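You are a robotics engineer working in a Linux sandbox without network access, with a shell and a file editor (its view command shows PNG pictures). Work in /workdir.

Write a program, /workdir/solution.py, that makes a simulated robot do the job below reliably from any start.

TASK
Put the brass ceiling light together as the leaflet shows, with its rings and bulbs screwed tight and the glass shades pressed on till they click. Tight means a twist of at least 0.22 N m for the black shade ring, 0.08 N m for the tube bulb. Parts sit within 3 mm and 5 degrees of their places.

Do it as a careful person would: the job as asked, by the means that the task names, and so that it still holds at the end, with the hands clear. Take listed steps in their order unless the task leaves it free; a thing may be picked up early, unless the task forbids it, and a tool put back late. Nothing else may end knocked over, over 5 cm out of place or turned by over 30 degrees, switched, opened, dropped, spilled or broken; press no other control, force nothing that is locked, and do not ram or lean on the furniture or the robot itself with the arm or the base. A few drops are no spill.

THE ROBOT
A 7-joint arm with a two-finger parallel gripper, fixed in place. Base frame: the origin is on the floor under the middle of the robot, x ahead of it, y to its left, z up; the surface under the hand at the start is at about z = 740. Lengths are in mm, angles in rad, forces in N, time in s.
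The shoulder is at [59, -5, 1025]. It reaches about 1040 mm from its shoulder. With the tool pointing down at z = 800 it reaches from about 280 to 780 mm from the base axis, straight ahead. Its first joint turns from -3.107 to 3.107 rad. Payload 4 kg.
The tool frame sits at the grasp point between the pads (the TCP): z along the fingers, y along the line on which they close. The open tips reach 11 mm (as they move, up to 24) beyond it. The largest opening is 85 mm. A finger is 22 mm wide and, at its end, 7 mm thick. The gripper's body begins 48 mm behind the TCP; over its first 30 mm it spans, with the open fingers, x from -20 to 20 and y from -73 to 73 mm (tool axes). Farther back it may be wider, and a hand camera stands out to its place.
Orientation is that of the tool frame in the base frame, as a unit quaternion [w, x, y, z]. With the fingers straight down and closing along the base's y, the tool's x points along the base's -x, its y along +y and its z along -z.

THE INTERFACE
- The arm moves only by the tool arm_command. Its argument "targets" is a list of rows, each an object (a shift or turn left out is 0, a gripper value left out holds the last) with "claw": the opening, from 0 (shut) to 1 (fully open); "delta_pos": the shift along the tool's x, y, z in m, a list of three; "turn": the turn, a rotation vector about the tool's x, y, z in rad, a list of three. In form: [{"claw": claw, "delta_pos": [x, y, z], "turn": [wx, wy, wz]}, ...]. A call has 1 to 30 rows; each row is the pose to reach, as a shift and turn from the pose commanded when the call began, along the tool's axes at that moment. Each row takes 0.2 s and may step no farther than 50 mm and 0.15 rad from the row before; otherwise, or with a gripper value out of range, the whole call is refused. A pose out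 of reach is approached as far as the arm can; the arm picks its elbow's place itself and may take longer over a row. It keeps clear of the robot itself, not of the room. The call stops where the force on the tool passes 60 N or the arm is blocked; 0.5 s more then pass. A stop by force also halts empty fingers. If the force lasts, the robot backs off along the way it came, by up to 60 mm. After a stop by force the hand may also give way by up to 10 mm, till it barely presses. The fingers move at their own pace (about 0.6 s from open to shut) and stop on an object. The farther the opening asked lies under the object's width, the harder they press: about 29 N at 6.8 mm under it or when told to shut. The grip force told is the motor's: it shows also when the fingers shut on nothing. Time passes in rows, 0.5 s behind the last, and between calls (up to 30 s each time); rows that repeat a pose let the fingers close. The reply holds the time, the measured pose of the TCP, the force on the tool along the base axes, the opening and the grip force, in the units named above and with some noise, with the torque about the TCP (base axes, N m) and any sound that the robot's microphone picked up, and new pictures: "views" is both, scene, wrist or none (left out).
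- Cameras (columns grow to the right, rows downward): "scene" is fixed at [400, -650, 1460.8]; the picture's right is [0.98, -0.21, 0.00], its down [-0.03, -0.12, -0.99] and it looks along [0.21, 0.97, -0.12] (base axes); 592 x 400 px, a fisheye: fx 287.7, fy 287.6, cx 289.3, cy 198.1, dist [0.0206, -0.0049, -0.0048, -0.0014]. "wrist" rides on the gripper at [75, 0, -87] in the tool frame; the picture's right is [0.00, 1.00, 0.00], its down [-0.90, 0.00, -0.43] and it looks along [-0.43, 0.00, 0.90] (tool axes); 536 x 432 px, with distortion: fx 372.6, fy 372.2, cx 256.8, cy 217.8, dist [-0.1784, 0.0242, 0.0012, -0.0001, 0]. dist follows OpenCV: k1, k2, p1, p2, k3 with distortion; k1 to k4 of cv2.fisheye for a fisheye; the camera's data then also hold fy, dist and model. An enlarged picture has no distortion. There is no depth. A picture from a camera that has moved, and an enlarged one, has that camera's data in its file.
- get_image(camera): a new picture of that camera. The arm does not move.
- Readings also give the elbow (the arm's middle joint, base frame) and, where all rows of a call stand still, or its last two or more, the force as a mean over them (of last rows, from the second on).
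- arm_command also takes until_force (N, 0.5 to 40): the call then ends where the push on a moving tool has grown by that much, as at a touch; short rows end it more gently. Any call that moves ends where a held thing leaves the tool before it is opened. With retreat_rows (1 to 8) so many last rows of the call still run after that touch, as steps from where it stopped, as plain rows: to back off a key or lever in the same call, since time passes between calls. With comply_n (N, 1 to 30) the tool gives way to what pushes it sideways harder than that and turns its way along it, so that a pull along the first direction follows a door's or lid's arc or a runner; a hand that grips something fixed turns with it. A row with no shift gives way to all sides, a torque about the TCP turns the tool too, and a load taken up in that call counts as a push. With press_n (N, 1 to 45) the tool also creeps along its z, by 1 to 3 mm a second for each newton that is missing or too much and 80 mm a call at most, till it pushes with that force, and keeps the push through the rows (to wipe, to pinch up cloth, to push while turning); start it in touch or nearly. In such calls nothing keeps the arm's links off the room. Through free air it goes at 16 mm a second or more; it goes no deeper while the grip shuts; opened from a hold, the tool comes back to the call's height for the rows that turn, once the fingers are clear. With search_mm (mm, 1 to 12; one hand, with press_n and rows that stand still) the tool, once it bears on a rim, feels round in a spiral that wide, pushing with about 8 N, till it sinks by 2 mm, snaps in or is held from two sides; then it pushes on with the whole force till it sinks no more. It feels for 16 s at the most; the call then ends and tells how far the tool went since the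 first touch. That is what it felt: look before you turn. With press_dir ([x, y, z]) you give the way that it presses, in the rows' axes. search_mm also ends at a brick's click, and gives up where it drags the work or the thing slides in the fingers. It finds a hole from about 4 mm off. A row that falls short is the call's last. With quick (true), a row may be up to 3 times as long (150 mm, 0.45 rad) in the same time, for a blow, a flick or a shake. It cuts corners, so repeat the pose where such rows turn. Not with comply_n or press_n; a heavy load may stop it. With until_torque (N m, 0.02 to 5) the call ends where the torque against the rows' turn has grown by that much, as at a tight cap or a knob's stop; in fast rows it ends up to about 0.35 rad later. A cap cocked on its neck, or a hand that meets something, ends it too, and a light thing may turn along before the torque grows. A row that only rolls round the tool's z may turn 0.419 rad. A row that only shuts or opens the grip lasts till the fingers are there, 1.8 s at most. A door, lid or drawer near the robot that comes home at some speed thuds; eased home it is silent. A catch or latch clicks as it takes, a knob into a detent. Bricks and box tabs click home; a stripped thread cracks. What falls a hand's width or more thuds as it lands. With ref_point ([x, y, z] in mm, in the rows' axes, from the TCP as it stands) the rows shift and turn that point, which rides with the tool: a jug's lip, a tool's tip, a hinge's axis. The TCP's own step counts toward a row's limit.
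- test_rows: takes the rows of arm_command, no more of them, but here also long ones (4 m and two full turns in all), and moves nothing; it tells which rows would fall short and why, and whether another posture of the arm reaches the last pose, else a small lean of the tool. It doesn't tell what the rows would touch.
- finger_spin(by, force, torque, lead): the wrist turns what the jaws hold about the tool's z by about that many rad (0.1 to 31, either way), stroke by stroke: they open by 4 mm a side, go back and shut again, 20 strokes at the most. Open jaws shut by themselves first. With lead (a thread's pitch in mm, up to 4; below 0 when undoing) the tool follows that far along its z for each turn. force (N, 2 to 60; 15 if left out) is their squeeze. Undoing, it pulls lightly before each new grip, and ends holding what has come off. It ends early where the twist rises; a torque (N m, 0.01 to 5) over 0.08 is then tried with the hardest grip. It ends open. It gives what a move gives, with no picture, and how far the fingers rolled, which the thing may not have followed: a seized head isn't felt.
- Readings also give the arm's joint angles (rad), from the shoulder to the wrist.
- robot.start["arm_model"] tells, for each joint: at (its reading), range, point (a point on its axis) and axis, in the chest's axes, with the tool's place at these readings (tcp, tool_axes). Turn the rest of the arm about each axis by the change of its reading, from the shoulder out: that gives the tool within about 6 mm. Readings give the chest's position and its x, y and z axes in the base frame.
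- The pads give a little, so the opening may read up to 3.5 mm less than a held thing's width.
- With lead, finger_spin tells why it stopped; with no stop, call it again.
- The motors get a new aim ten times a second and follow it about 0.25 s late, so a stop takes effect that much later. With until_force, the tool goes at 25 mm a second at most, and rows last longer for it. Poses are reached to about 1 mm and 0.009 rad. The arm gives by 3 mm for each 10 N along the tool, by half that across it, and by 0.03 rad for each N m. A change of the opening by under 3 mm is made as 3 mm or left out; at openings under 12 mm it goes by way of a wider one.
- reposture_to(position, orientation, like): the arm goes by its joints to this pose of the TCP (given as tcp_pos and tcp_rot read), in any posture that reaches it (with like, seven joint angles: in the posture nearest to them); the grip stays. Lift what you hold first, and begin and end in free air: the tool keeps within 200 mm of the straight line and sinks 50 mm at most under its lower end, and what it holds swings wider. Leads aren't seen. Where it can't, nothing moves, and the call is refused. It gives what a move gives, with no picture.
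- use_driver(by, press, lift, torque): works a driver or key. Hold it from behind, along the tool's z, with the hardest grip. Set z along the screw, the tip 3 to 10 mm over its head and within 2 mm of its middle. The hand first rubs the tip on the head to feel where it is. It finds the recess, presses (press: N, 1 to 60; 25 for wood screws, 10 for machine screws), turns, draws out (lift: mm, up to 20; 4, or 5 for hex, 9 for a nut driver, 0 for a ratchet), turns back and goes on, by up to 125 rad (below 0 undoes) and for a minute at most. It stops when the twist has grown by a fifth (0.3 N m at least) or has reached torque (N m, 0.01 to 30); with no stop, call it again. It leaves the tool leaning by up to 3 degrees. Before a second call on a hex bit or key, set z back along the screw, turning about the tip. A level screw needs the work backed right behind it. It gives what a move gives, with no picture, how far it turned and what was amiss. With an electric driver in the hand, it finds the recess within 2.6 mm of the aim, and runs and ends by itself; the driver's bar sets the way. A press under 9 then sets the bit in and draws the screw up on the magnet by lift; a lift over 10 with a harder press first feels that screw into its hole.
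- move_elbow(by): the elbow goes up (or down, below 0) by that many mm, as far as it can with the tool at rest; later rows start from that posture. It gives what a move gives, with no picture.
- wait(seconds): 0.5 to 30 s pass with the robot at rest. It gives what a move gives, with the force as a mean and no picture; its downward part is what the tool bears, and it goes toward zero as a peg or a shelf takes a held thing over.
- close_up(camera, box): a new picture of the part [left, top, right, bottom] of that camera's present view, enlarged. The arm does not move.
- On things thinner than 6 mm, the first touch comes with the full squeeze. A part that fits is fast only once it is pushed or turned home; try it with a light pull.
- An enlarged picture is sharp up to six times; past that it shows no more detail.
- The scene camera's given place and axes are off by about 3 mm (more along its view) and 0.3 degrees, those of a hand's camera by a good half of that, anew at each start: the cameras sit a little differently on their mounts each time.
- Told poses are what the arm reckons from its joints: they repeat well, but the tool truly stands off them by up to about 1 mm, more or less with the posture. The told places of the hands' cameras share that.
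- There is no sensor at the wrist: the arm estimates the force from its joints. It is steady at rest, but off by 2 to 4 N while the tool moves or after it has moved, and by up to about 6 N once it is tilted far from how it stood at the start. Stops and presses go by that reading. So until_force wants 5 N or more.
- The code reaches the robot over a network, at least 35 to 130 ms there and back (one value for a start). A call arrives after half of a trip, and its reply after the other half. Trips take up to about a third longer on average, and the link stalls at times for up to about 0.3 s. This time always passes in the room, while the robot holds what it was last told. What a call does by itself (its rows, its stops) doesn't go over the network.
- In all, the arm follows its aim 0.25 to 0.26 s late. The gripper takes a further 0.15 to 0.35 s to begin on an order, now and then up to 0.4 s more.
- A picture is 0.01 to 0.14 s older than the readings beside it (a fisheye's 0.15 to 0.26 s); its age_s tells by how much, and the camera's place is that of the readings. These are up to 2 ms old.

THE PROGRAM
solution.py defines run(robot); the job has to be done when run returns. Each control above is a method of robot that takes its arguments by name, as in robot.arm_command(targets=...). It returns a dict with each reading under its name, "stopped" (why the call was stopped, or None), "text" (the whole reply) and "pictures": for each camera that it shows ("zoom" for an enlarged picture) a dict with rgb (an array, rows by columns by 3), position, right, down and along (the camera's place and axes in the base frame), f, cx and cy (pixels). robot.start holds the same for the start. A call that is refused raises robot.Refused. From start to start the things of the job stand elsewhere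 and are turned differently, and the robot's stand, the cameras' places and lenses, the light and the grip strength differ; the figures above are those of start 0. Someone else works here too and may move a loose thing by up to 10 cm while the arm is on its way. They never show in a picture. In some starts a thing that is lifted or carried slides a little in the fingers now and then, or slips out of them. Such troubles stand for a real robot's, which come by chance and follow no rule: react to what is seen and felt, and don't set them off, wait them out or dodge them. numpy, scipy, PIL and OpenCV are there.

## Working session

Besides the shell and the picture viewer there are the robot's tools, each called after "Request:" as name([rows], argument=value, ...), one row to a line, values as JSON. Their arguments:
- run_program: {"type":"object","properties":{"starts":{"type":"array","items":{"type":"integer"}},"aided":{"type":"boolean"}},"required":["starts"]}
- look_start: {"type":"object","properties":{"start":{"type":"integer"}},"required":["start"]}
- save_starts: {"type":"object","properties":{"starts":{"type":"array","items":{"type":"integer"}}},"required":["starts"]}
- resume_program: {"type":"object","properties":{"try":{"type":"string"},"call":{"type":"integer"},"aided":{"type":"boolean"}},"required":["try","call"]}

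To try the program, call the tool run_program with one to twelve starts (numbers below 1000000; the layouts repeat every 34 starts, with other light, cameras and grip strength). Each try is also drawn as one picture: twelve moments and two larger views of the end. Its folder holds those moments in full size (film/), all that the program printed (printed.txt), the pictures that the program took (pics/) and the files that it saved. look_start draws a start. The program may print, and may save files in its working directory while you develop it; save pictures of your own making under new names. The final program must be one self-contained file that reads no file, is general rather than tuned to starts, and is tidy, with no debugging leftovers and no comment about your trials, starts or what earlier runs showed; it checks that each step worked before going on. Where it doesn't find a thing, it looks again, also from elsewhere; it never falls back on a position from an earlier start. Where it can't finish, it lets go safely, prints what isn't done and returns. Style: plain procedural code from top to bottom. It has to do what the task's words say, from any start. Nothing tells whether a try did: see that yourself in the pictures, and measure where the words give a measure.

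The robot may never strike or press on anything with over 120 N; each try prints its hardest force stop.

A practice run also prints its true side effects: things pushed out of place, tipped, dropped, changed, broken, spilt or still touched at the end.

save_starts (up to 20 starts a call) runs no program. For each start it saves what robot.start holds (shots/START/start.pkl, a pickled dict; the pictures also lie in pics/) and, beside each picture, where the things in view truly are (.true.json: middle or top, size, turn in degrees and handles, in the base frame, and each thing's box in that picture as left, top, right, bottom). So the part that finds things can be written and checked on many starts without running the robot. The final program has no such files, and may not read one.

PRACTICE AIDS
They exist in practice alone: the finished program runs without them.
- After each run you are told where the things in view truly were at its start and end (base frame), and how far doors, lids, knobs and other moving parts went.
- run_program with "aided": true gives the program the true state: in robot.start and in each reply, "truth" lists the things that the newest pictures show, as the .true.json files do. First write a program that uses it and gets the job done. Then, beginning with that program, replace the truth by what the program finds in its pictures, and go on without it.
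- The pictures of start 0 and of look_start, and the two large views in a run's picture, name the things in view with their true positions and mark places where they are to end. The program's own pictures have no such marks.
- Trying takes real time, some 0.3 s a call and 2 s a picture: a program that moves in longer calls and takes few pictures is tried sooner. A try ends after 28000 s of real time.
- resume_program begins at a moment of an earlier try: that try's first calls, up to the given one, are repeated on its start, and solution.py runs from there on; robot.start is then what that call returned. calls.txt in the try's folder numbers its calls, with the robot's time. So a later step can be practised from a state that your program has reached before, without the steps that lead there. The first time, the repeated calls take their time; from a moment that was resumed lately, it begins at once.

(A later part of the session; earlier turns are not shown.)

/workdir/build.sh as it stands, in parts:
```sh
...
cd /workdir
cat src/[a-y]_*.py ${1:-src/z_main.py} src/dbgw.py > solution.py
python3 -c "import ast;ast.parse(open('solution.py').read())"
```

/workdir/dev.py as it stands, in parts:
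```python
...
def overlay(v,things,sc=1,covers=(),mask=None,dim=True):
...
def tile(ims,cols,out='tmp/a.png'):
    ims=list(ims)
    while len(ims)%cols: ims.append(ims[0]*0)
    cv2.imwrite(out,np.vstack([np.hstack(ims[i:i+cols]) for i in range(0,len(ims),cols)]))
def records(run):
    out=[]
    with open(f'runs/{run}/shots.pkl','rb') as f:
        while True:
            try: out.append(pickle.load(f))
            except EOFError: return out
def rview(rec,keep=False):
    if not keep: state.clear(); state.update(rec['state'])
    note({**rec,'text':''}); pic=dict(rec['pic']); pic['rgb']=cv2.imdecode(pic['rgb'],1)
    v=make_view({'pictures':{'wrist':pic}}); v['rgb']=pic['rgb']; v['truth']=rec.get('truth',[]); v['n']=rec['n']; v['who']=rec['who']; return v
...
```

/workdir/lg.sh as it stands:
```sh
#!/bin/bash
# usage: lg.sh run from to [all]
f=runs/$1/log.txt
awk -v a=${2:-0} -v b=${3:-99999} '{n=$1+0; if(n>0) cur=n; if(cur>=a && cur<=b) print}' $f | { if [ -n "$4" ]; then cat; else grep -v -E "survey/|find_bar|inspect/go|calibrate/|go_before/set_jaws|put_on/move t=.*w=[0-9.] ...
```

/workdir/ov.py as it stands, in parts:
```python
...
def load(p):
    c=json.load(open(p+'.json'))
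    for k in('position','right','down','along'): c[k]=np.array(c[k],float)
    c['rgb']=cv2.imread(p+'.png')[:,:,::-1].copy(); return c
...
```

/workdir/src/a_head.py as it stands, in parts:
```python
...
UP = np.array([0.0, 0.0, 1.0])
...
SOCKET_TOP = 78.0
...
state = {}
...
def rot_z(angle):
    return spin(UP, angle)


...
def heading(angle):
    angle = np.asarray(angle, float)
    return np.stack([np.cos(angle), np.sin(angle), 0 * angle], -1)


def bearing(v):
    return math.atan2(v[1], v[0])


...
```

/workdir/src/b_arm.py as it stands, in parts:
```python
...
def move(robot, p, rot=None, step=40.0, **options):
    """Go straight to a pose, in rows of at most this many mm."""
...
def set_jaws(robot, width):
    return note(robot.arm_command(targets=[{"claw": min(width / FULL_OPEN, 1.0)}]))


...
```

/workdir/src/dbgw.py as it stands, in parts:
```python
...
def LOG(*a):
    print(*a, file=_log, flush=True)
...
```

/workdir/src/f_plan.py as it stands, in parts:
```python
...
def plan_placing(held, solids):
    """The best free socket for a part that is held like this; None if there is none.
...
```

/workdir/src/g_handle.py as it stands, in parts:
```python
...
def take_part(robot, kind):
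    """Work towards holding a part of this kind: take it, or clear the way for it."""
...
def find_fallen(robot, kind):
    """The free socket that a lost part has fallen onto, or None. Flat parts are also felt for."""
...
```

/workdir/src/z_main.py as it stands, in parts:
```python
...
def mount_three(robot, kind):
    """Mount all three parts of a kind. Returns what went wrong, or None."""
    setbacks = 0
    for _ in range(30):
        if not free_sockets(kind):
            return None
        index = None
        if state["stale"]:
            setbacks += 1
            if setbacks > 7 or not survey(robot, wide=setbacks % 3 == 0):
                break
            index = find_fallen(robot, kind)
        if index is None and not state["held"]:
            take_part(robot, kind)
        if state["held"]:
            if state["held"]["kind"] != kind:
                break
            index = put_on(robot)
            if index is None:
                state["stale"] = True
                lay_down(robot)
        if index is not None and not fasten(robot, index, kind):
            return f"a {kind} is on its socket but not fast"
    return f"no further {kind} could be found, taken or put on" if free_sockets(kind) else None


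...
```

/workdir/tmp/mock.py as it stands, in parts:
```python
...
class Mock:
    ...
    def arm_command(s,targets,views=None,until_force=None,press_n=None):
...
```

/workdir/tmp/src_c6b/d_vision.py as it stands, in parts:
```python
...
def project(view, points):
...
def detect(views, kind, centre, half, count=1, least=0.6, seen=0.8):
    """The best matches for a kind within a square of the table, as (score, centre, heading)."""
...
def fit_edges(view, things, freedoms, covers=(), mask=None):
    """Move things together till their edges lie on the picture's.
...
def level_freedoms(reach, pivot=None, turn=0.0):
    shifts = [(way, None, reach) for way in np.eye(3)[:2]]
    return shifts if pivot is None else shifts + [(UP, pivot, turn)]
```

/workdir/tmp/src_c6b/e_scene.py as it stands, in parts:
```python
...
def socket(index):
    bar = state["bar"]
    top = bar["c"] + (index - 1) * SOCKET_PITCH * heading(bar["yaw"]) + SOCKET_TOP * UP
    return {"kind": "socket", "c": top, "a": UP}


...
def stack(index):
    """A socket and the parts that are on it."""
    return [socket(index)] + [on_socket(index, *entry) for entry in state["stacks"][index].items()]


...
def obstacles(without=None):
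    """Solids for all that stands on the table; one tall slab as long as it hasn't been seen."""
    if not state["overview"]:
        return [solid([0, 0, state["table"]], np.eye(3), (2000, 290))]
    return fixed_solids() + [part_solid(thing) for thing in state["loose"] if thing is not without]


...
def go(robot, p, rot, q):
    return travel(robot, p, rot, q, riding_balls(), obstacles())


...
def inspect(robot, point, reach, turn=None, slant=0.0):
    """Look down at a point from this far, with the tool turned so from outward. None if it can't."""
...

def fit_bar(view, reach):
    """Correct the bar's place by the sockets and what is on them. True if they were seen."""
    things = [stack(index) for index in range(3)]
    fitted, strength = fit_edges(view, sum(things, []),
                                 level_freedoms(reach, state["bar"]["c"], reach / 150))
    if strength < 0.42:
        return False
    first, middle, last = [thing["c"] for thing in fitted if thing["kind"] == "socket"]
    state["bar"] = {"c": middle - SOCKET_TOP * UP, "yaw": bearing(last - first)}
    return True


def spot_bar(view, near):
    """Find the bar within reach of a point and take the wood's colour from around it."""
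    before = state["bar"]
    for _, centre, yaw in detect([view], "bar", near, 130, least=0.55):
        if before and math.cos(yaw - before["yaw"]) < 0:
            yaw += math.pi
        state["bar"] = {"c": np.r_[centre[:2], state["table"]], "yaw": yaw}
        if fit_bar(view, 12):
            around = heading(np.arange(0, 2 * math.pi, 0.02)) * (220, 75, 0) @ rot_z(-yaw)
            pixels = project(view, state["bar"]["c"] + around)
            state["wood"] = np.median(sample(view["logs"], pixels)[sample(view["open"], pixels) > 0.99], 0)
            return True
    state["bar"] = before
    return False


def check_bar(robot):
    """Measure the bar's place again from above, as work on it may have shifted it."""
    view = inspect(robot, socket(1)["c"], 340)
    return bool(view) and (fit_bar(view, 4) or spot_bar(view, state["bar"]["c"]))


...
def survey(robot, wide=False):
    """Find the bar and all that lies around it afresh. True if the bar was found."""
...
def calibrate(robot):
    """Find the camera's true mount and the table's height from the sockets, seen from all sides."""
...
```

View /workdir/tmp/a.png

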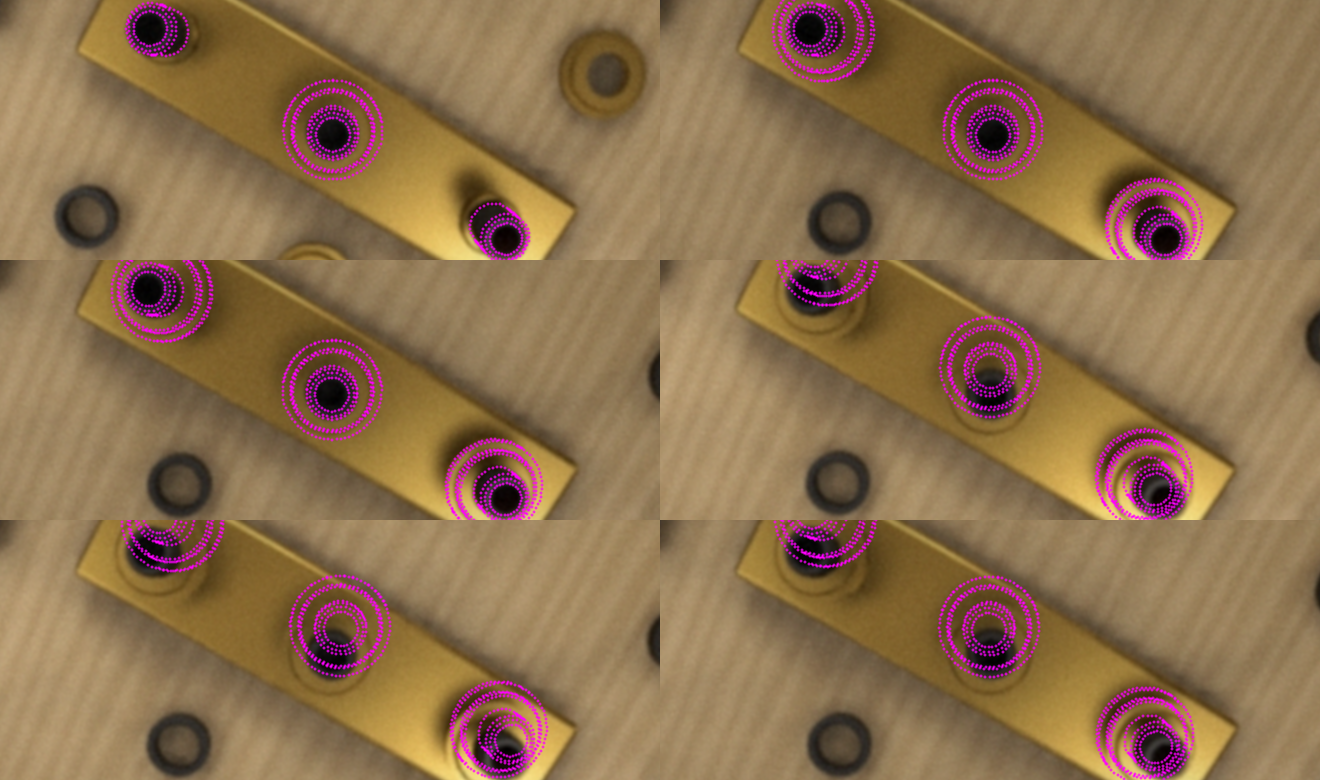

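```bash
cd /workdir; cp -r src tmp/src_c7a; cat > tmp/barfit.py <<'E'
exec(open('dev.py').read())
import os
out=[]
for run in sys.argv[2:]:
    R=records(run)
    ref=[(r['n'],R[i+1]['state']['bar']) for i,r in enumerate(R[:-1]) if 'check_bar' in r['who'] or ('calibrate' in r['who'] and 'calibrate' not in R[i+1]['who'])]
    k=0
    for i,r in enumerate(R[:-1]):
        spot='find_bar' in r['who'] and 'find_bar' not in R[i+1]['who']
        other=('check_bar' in r['who'] or 'measure_seat' in r['who'])
        k+=other
        if not (spot or other and k%5==0): continue
        v=rview(r)
        true=min(ref,key=lambda x:abs(x[0]-r['n'])+(1e4 if x[0]>r['n'] else 0))[1]
        det=detect([v],'bar',true['c'],130,least=.55)
        if not det: out.append((run,r['n'],r['who'],None)); continue
        sc,c,yaw=det[0]
        if math.cos(yaw-true['yaw'])<0: yaw+=math.pi
        def err(b): return max(np.linalg.norm((b['c']+s*115*heading(b['yaw'])-true['c']-s*115*heading(true['yaw']))[:2]) for s in(-1,1))
        b0={'c':np.r_[c[:2],state['table']],'yaw':yaw}
        res={'det':err(b0),'n':sum(map(len,state['stacks']))}
        for reach in (4,7,12):
            state['bar']=b0
            f,s=fit_edges(v,sum([stack(i) for i in range(3)],[]),level_freedoms(reach,b0['c'],reach/150))
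            a,m,l=[t['c'] for t in f if t['kind']=='socket']
            res[reach]=(err({'c':m,'yaw':bearing(l-a)}),float(s))
        out.append((run,r['n'],'spot' if spot else r['who'].split('/')[-3],res))
pickle.dump(out,open(sys.argv[1],'wb'))
E
A=$(cd runs; ls -d 030_* 027_*); B=$(cd runs; ls -d 031_* 028_*)
(OMP_NUM_THREADS=1 python3 tmp/barfit.py tmp/bf1.pkl $A & OMP_NUM_THREADS=1 python3 tmp/barfit.py tmp/bf2.pkl $B; wait)
cat > tmp/bf_rep.py <<'E'
import pickle,numpy as np
np.set_printoptions(precision=2,suppress=True)
O=pickle.load(open('tmp/bf1.pkl','rb'))+pickle.load(open('tmp/bf2.pkl','rb'))
for w in ('spot','check_bar','measure_seat'):
    X=[o for o in O if o[2]==w and o[3]]
    print(w,len(X),'nodet',sum(1 for o in O if o[3] is None and w in o[2]))
    print(' det',np.percentile([o[3]['det'] for o in X],[50,90,99,100]))
    for r in (4,7,12): 
        e=np.array([o[3][r][0] for o in X]); print(' ',r,np.percentile(e,[50,90,99,100]),(e>5).sum())
    e=np.array([max([o[3][r] for r in (4,7,12)],key=lambda x:x[1])[0] for o in X]); print('  best',np.percentile(e,[50,90,99,100]),(e>5).sum())
    for o,ee in zip(X,e):
        if ee>5: print('    ',o[0],o[1],{k:np.round(v,2) for k,v in o[3].items()})
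E
python3 tmp/bf_rep.py | cut -c1-200
```

```text
spot 104 nodet 0
 det [3.72 4.83 6.59 6.78]
  4 [1.33 2.59 3.25 3.28] 0
  7 [1.1  2.52 3.41 3.76] 0
  12 [ 1.21  2.67 14.98 21.71] 4
  best [1.11 2.53 3.37 3.76] 0
check_bar 91 nodet 0
 det [ 3.49  4.8  54.92 54.92]
  4 [ 0.21  1.73 55.75 55.76] 4
  7 [ 0.18  0.98 51.31 55.86] 5
  12 [ 0.2   1.24 52.74 57.52] 5
  best [ 0.18  0.99 52.74 57.52] 5
     030_start362 142 {'det': np.float64(4.9), 'n': np.int64(5), 4: array([5.22, 0.6 ]), 7: array([5.48, 0.59]), 12: array([5.54, 0.6 ])}
     028_start204 322 {'det': np.float64(54.92), 'n': np.int64(10), 4: array([55.75,  0.25]), 7: array([50.81,  0.27]), 12: array([52.21,  0.29])}
     028_start218 142 {'det': np.float64(4.05), 'n': np.int64(5), 4: array([0.22, 0.6 ]), 7: array([5.46, 0.6 ]), 12: array([0.12, 0.6 ])}
     031_start408 324 {'det': np.float64(54.92), 'n': np.int64(10), 4: array([55.76,  0.32]), 7: array([55.86,  0.32]), 12: array([57.52,  0.35])}
     031_start432 145 {'det': np.float64(3.87), 'n': np.int64(5), 4: array([6.42, 0.56]), 7: array([6.49, 0.56]), 12: array([6.58, 0.56])}
measure_seat 133 nodet 0
 det [ 3.79  9.17 45.18 78.05]
  4 [ 1.07  4.97 42.14 72.62] 14
  7 [ 1.01  1.89 39.08 72.07] 6
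  12 [ 0.96  1.83 41.54 72.23] 5
  best [ 0.96  1.89 41.54 72.07] 5
     030_start359 468 {'det': np.float64(22.16), 'n': np.int64(11), 4: array([20.14,  0.31]), 7: array([19.81,  0.31]), 12: array([24.87,  0.35])}
     030_start369 445 {'det': np.float64(78.05), 'n': np.int64(11), 4: array([72.62,  0.26]), 7: array([72.07,  0.26]), 12: array([72.23,  0.26])}
     031_start427 126 {'det': np.float64(52.25), 'n': np.int64(2), 4: array([49.74,  0.23]), 7: array([44.81,  0.26]), 12: array([48.5 ,  0.28])}
     031_start427 720 {'det': np.float64(30.16), 'n': np.int64(9), 4: array([26.  ,  0.32]), 7: array([26.92,  0.33]), 12: array([26.74,  0.33])}
     031_start438 98 {'det': np.float64(20.39), 'n': np.int64(2), 4: array([16.57,  0.32]), 7: array([14.82,  0.34]), 12: array([12.95,  0.44])}
```

```bash
cd /workdir; cat > tmp/v2.py <<'E'
exec(open('dev.py').read())
ims=[]
for run,n in (('030_start362',142),('028_start218',142),('031_start432',145)):
    R=records(run)
    for i,r in enumerate(R[:-1]):
        if 'check_bar' in r['who'] and n-80<r['n']<n+80: print(run,r['n'],R[i+1]['state']['bar'])
        if r['n']==n:
            v=rview(r)
            state['bar']=R[i+1]['state']['bar']
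            im=overlay(v,[sum([stack(i) for i in range(3)],[])],2,dim=False)
            u,w=(project(v,state['bar']['c']+40*UP)*2).astype(int)
            ims.append(cv2.getRectSubPix(im,(760,560),(float(u),float(w))))
            print(state['stacks'])
tile(ims,2)
E
python3 tmp/v2.py
```

```text
030_start362 73 {'c': array([574.63,  16.  , 740.27]), 'yaw': 1.6563383583954183}
030_start362 93 {'c': array([574.76,  16.43, 740.27]), 'yaw': 1.65824312030018}
030_start362 118 {'c': array([574.56,  16.02, 740.27]), 'yaw': 1.6541288345858944}
030_start362 142 {'c': array([575.15,  15.62, 740.27]), 'yaw': 1.6548907393477992}
[{'gallery': 40.0, 'ring': np.float64(53.39199999999994)}, {'gallery': 40.0, 'ring': 55.0}, {'gallery': 40.0}]
030_start362 182 {'c': array([574.71,  15.75, 740.27]), 'yaw': 1.6542431203001813}
030_start362 212 {'c': array([574.37,  16.19, 740.27]), 'yaw': 1.6559193107763719}
028_start218 73 {'c': array([564.62, -18.41, 739.99]), 'yaw': 1.7166114948979934}
028_start218 92 {'c': array([564.87, -18.73, 739.99]), 'yaw': 1.7150495901360878}
028_start218 117 {'c': array([564.63, -19.05, 739.99]), 'yaw': 1.7151638758503744}
028_start218 142 {'c': array([564.15, -18.83, 739.99]), 'yaw': 1.715621018707517}
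[{'gallery': 40.0}, {'gallery': 40.0, 'ring': 55.0}, {'gallery': 40.0, 'ring': np.float64(53.92000000000007)}]
028_start218 166 {'c': array([565.36, -19.27, 739.99]), 'yaw': 1.7093353044218023}
028_start218 202 {'c': array([564.97, -18.76, 739.99]), 'yaw': 1.7126495901360888}
031_start432 74 {'c': array([568.96,   9.48, 740.22]), 'yaw': 1.5307044003567793}
031_start432 93 {'c': array([569.05,   8.31, 740.22]), 'yaw': 1.5316186860710646}
031_start432 119 {'c': array([568.37,   8.63, 740.22]), 'yaw': 1.5285710670234458}
031_start432 145 {'c': array([567.68,   9.02, 740.22]), 'yaw': 1.5301710670234454}
[{'gallery': 40.0}, {'gallery': 40.0, 'ring': 55.0}, {'gallery': 40.0, 'ring': np.float64(55.0)}]
031_start432 174 {'c': array([567.91,   9.05, 740.22]), 'yaw': 1.5281520194043965}
031_start432 204 {'c': array([566.86,   9.27, 740.22]), 'yaw': 1.5315424955948733}
```

View /workdir/tmp/a.png

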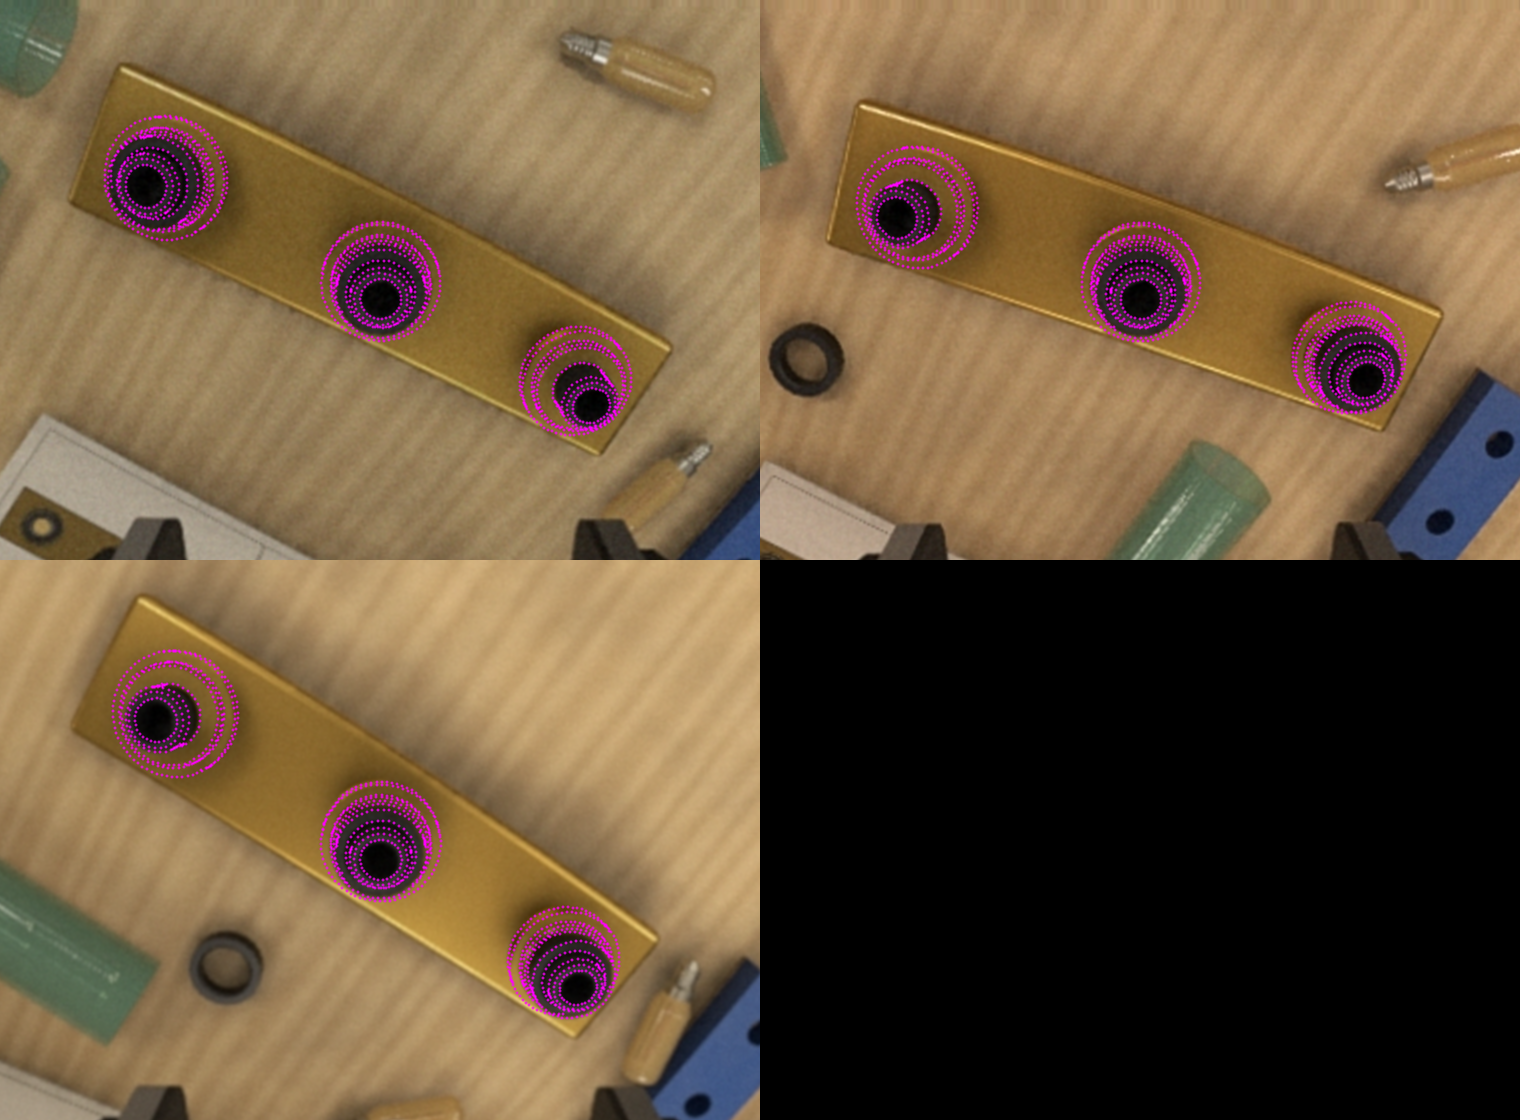

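```bash
cd /workdir; grep -h "heard: snap" runs/0{27,28,30,31}_*/log.txt | grep -o "press_n': [0-9]*\|put_on\|set_jaws" | sort | uniq -c; cat > tmp/v2.py <<'E'
exec(open('dev.py').read())
ims=[]
R=records('031_start438')
c=np.array([602,-246,764.])
for r in R:
    if r['n']>100:
        v=rview(r)
        u,w=project(v,c)
        if 60<u<480 and 60<w<300 and len(ims)<12:
            im=cv2.resize(v['rgb'][:,:,::-1],None,fx=3,fy=3,interpolation=cv2.INTER_CUBIC)
            ims.append(cv2.getRectSubPix(im,(360,360),(float(u*3),float(w*3))))
            print(r['n'],r['who'][-40:],v['position'])
print(state['bar'],state['stacks'])
tile(ims,4)
E
python3 tmp/v2.py; W=150 ./lg.sh 031_start438 60 100 | tail -22
```

```text
      1 press_n': 15
    129 press_n': 25
      2 put_on
      1 set_jaws
123 t_three/fasten/measure_seat/inspect/look [ 707.43 -251.97 1013.96]
125 ount_three/fasten/check_bar/inspect/look [ 618.73  -84.86 1160.4 ]
128 mount_three/survey/find_bar/inspect/look [ 567.03  -76.39 1281.88]
130 mount_three/survey/find_bar/inspect/look [ 549.13  -77.09 1231.68]
142 assemble/mount_three/survey/inspect/look [ 560.3  -210.45 1211.88]
148 assemble/mount_three/survey/inspect/look [ 771.73 -104.28 1212.08]
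153 mount_three/survey/find_bar/inspect/look [ 661.73  -91.6  1281.69]
155 mount_three/survey/find_bar/inspect/look [ 631.73  -90.8  1232.09]
176 assemble/mount_three/survey/inspect/look [ 593.14  -81.48 1212.18]
178 assemble/mount_three/survey/inspect/look [ 535.13 -270.01 1212.08]
188 assemble/mount_three/survey/inspect/look [ 736.13 -255.81 1212.08]
198 mount_three/survey/find_bar/inspect/look [ 567.24  -77.39 1281.28]
{'c': array([584.49, -80.34, 739.8 ]), 'yaw': 1.8387841635824478} [{'gallery': 40.0}, {'gallery': 40.0}, {}]
 60 go/travel/sweep t=142 p=[614.9, -411.9, 861.6] F=[-0.1, -0.5, -1.2] w=78.3 
 61 pick/lift/grip/move t=146 p=[615.4, -411.7, 761.4] F=[1.0, -0.9, 0.2] w=78.3 uf8 
 62 pick/lift/grip/set_jaws t=148 p=[615.2, -412.2, 761.5] F=[-0.3, -0.5, -0.3] w=56.3 
 63 pick/lift/move t=152 p=[615.5, -412.3, 841.7] F=[0.3, 1.4, -2.9] w=56.3 uf12 
 64 go/travel/sweep t=154 p=[627.2, -420.9, 911.0] F=[-0.5, -0.3, -1.3] w=56.3 
 65 go/travel/sweep t=156 p=[642.1, -204.2, 921.5] F=[0.0, 0.0, -1.2] w=0.0 STOP stopped in row 10: the held thing left the tool; the commanded pose i
 66 go/travel/sweep t=158 p=[626.0, -189.6, 861.7] F=[0.1, -0.6, -0.4] w=0.0 
 68 go/travel/sweep t=163 p=[604.0, -82.3, 1180.3] F=[1.6, -0.9, -0.1] w=85.1 
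 92 go/travel/sweep t=227 p=[638.9, -199.4, 937.9] F=[-0.5, -0.1, -0.3] w=85.1 
 93 find_fallen/measure_seat/inspect/look t=228 p=[638.9, -199.7, 937.6] F=[0.0, -0.9, -0.6] w=85.1 
seat gallery 38.0 0.38 -0.2
 94 go/travel/sweep t=229 p=[639.8, -201.1, 936.1] F=[-1.6, 0.0, -1.9] w=85.1 
 95 find_fallen/measure_seat/inspect/look t=230 p=[639.8, -200.9, 936.5] F=[-1.6, 0.1, -1.7] w=85.1 
seat gallery 32.6 0.35 -0.2
 96 go/travel/sweep t=233 p=[633.8, -198.2, 916.0] F=[1.4, 0.7, -0.1] w=85.1 
 97 go/travel/sweep t=235 p=[556.0, -177.1, 919.3] F=[-0.6, 0.1, 0.7] w=85.1 
 98 find_fallen/measure_seat/inspect/look t=236 p=[556.0, -177.1, 919.2] F=[-0.5, 0.1, 0.9] w=85.1 
seat gallery 36.8 0.44 -0.02
 99 find_fallen/press/reach_around/set_jaws t=238 p=[556.0, -177.1, 919.2] F=[-0.4, 0.1, 0.9] w=82.5 
 100 go/travel/sweep t=244 p=[626.4, -189.6, 866.4] F=[-1.2, -0.8, -1.3] w=82.5 
```

View /workdir/tmp/a.png

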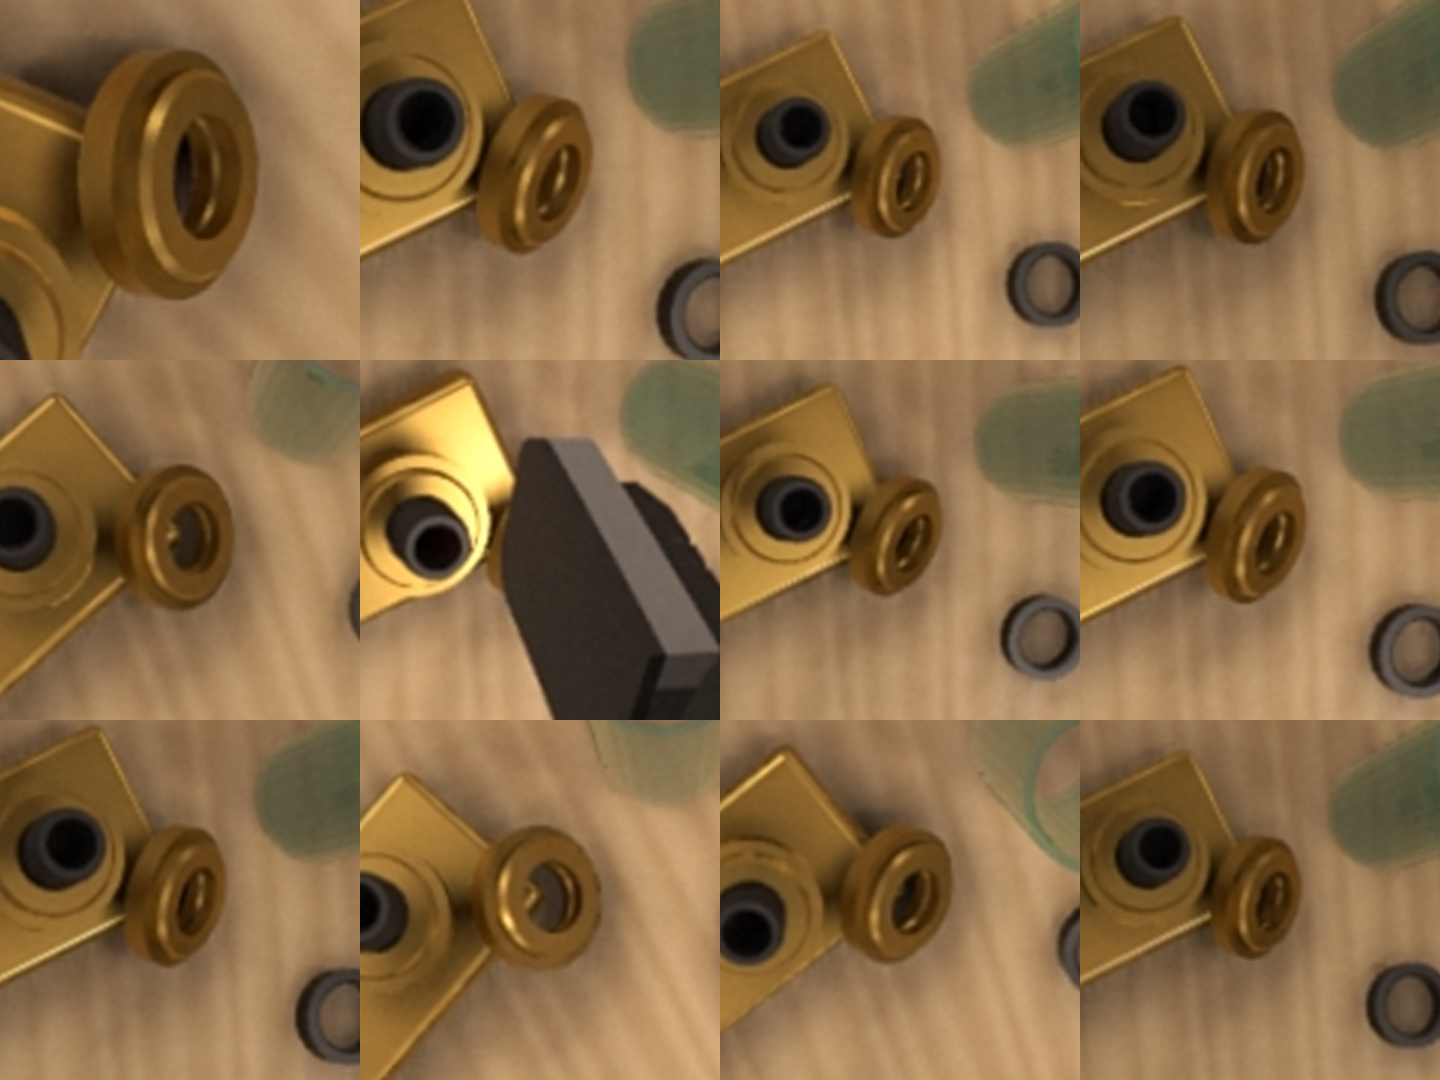

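```bash
cd /workdir; cat > tmp/slips.py <<'E'
import glob,re
for f in sorted(glob.glob('runs/0[23]*/log.txt')):
    L=open(f).read().split('\n'); lastw=None; grips=0; t0=0
    for i,l in enumerate(L):
        m=re.search(r't=(\d+) p=(\[.*?\]).* w=([\d.]+)',l)
        if not m: continue
        if 'lift/grip/set_jaws' in l and 20<float(m[3])<59: lastw=float(m[3]); grips+=1; t0=int(m[1]); p0=m[2]
        if 'left the tool' in l: print(f.split('/')[1],'call',l.split()[0],l.split()[1][-22:],'grip#',grips,'w',lastw,'dt',int(m[1])-t0,p0,m[2],'thud' if 'thud' in l+L[i+1] else '')
E
python3 tmp/slips.py; ls runs | sed 's/_.*//' | sort | uniq -c | tail -12
```

```text
      6 019
      4 020
     12 021
      1 022
      1 023
      1 024
      3 026
     10 027
     12 028
      4 029
     12 030
     12 031Traceback (most recent call last):
  File "/workdir/tmp/slips.py", line 8, in <module>
    if 'left the tool' in l: print(f.split('/')[1],'call',l.split()[0],l.split()[1][-22:],'grip#',grips,'w',lastw,'dt',int(m[1])-t0,p0,m[2],'thud' if 'thud' in l+L[i+1] else '')
                                                                                                                                    ^^
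NameError: name 'p0' is not defined. Did you mean: 't0'?
```

```bash
cd /workdir; sed -i "s/grips=0; t0=0/grips=0; t0=0; p0=''/" tmp/slips.py; python3 tmp/slips.py | cut -c1-170
```

```text
020_start0 call 81 go/travel grip# 0 w None dt 172  [655.2, 120.7, 854.1] 
020_start2 call 80 ee/take_part/pick/move grip# 0 w None dt 183  [494.5, 229.3, 832.0] 
020_start2 call 115 travel grip# 0 w None dt 265  [508.3, 231.9, 890.9] thud
021_start4 call 46 travel grip# 0 w None dt 124  [486.4, 413.1, 907.0] thud
026_start24 call 73 <module>/move grip# 0 w None dt 167  [611.3, 203.8, 773.1] 
027_start38 call 444 ount_three/put_on/move grip# 13 w 57.1 dt 26 [592.9, 83.5, 771.8] [330.7, 427.7, 923.2] 
027_start38 call 445 ount_three/put_on/move grip# 13 w 57.1 dt 27 [592.9, 83.5, 771.8] [334.6, 427.0, 934.8] 
027_start43 call 64 ke_part/pick/lift/move grip# 2 w 56.8 dt 2 [433.1, -263.0, 762.0] [433.4, -263.0, 812.8] 
027_start62 call 98 travel grip# 2 w 56.6 dt 5 [201.3, 391.5, 760.8] [205.3, 406.8, 882.2] thud
028_start207 call 423 ke_part/pick/lift/move grip# 13 w 57.2 dt 3 [718.0, -224.9, 772.1] [720.7, -224.7, 823.3] 
028_start214 call 280 travel grip# 10 w 57.2 dt 5 [464.2, -390.1, 771.4] [471.5, -403.9, 906.3] 
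028_start215 call 44 travel grip# 1 w 56.1 dt 6 [564.6, -148.6, 762.1] [580.6, -37.5, 903.7] thud
029_start238 call 104 ount_three/put_on/move grip# 3 w 56.7 dt 8 [524.4, -334.7, 762.3] [542.0, -192.4, 861.1] 
030_start363 call 64 travel grip# 2 w 57.7 dt 7 [408.1, -118.6, 761.5] [482.8, -75.7, 893.7] 
031_start412 call 116 ke_part/pick/lift/move grip# 3 w 56.0 dt 2 [321.3, 115.4, 762.4] [321.5, 115.2, 800.2] 
031_start427 call 42 ke_part/pick/lift/move grip# 1 w 58.0 dt 2 [611.5, 61.0, 761.7] [611.8, 61.1, 797.9] 
031_start427 call 94 go/travel/sweep grip# 3 w 56.9 dt 7 [325.3, 201.5, 761.2] [458.1, 145.5, 895.0] 
031_start428 call 363 ke_part/pick/lift/move grip# 12 w 57.2 dt 6 [502.9, -60.6, 773.2] [502.2, -59.9, 835.4] 
031_start428 call 398 ke_part/pick/lift/move grip# 13 w 56.8 dt 4 [466.2, 203.2, 772.9] [466.4, 203.5, 853.1] 
031_start428 call 598 ke_part/pick/lift/move grip# 18 w 56.8 dt 3 [512.0, -67.5, 773.1] [512.1, -67.9, 852.8] 
031_start438 call 65 go/travel/sweep grip# 2 w 56.3 dt 8 [615.2, -412.2, 761.5] [642.1, -204.2, 921.5] thud
```

```bash
cd /workdir; python3 - <<'E'
import re
p='src/e_scene.py'; s=open(p).read()
old=s[s.index('def fit_bar(view, reach):'):s.index('def spot_bar')]
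new='''def fit_bar(view, *reaches):
    """Correct the bar's place by the sockets and what is on them. True if they were seen."""
    things = sum(map(stack, range(3)), [])
    fitted, strength = max((fit_edges(view, things, level_freedoms(reach, state["bar"]["c"], reach / 150))
                            for reach in reaches), key=lambda fit: fit[1])
    if strength < 0.42:
        return False
    first, middle, last = [thing["c"] for thing in fitted if thing["kind"] == "socket"]
    state["bar"] = {"c": middle - SOCKET_TOP * UP, "yaw": bearing(last - first)}
    return True


'''
s=s.replace(old,new).replace("if fit_bar(view, 12):","if fit_bar(view, 4, 7, 12):")
open(p,'w').write(s)
p='src/z_main.py'; s=open(p).read()
s=s.replace("""                break
            index = find_fallen(robot, kind)""","""                break
            check_bar(robot)
            index = find_fallen(robot, kind)""")
open(p,'w').write(s)
E
python3 - <<'E'
s=open('/workdir/src/z_main.py').read()
s+='''

def assemble(robot):
    rng = np.random.default_rng(int(abs(robot.start["pictures"]["wrist"]["rgb"].astype(int).sum())))
    move(robot, state["p"] + max(state["table"] + 360 - state["p"][2], 0) * UP)
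    survey(robot)
    calibrate(robot)
    LOG('BAR', state['bar'])
    for k in range(3):
        for _ in range(3):
            if not state["held"] and not state["stale"]:
                take_part(robot, "gallery")
        if not state["held"]:
            break
        plan = plan_placing(state["held"], obstacles())
        index = k
        target = plan["p"] + socket(index)["c"] - socket(plan["index"])["c"]
        off = rng.uniform(8, 70) * heading(rng.uniform(0, 6.28)) + rng.uniform(0, 50) * UP
        if go(robot, target + off, plan["rot"], plan["q"]):
            set_jaws(robot, 80)
        state["held"] = None
        LOG('DROP', index, off)
        move(robot, state["p"] + 80 * UP)
    survey(robot)
    view = inspect(robot, socket(1)["c"], 340)
    reply = robot.arm_command(targets=[{}], views="both")
    for t in reply["truth"]:
        if 'gallery' in t['name']:
            c = np.array(t['centre'], float)
            local = (c - state['bar']['c']) @ rot_z(state['bar']['yaw'])
            LOG('REST', local, t.get('size'))
            if local[2] > 9.5 and abs(local[2] - 47.5) > 1.5:
                for turn, slant in ((0.0, 0.0), (1.6, 0.5), (-1.6, 0.5)):
                    inspect(robot, c, 260, turn, slant)
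    return None
'''
open('/workdir/tmp/main_drop.py','w').write(s)
E
./build.sh tmp/main_drop.py
```

```text
(no output)
```

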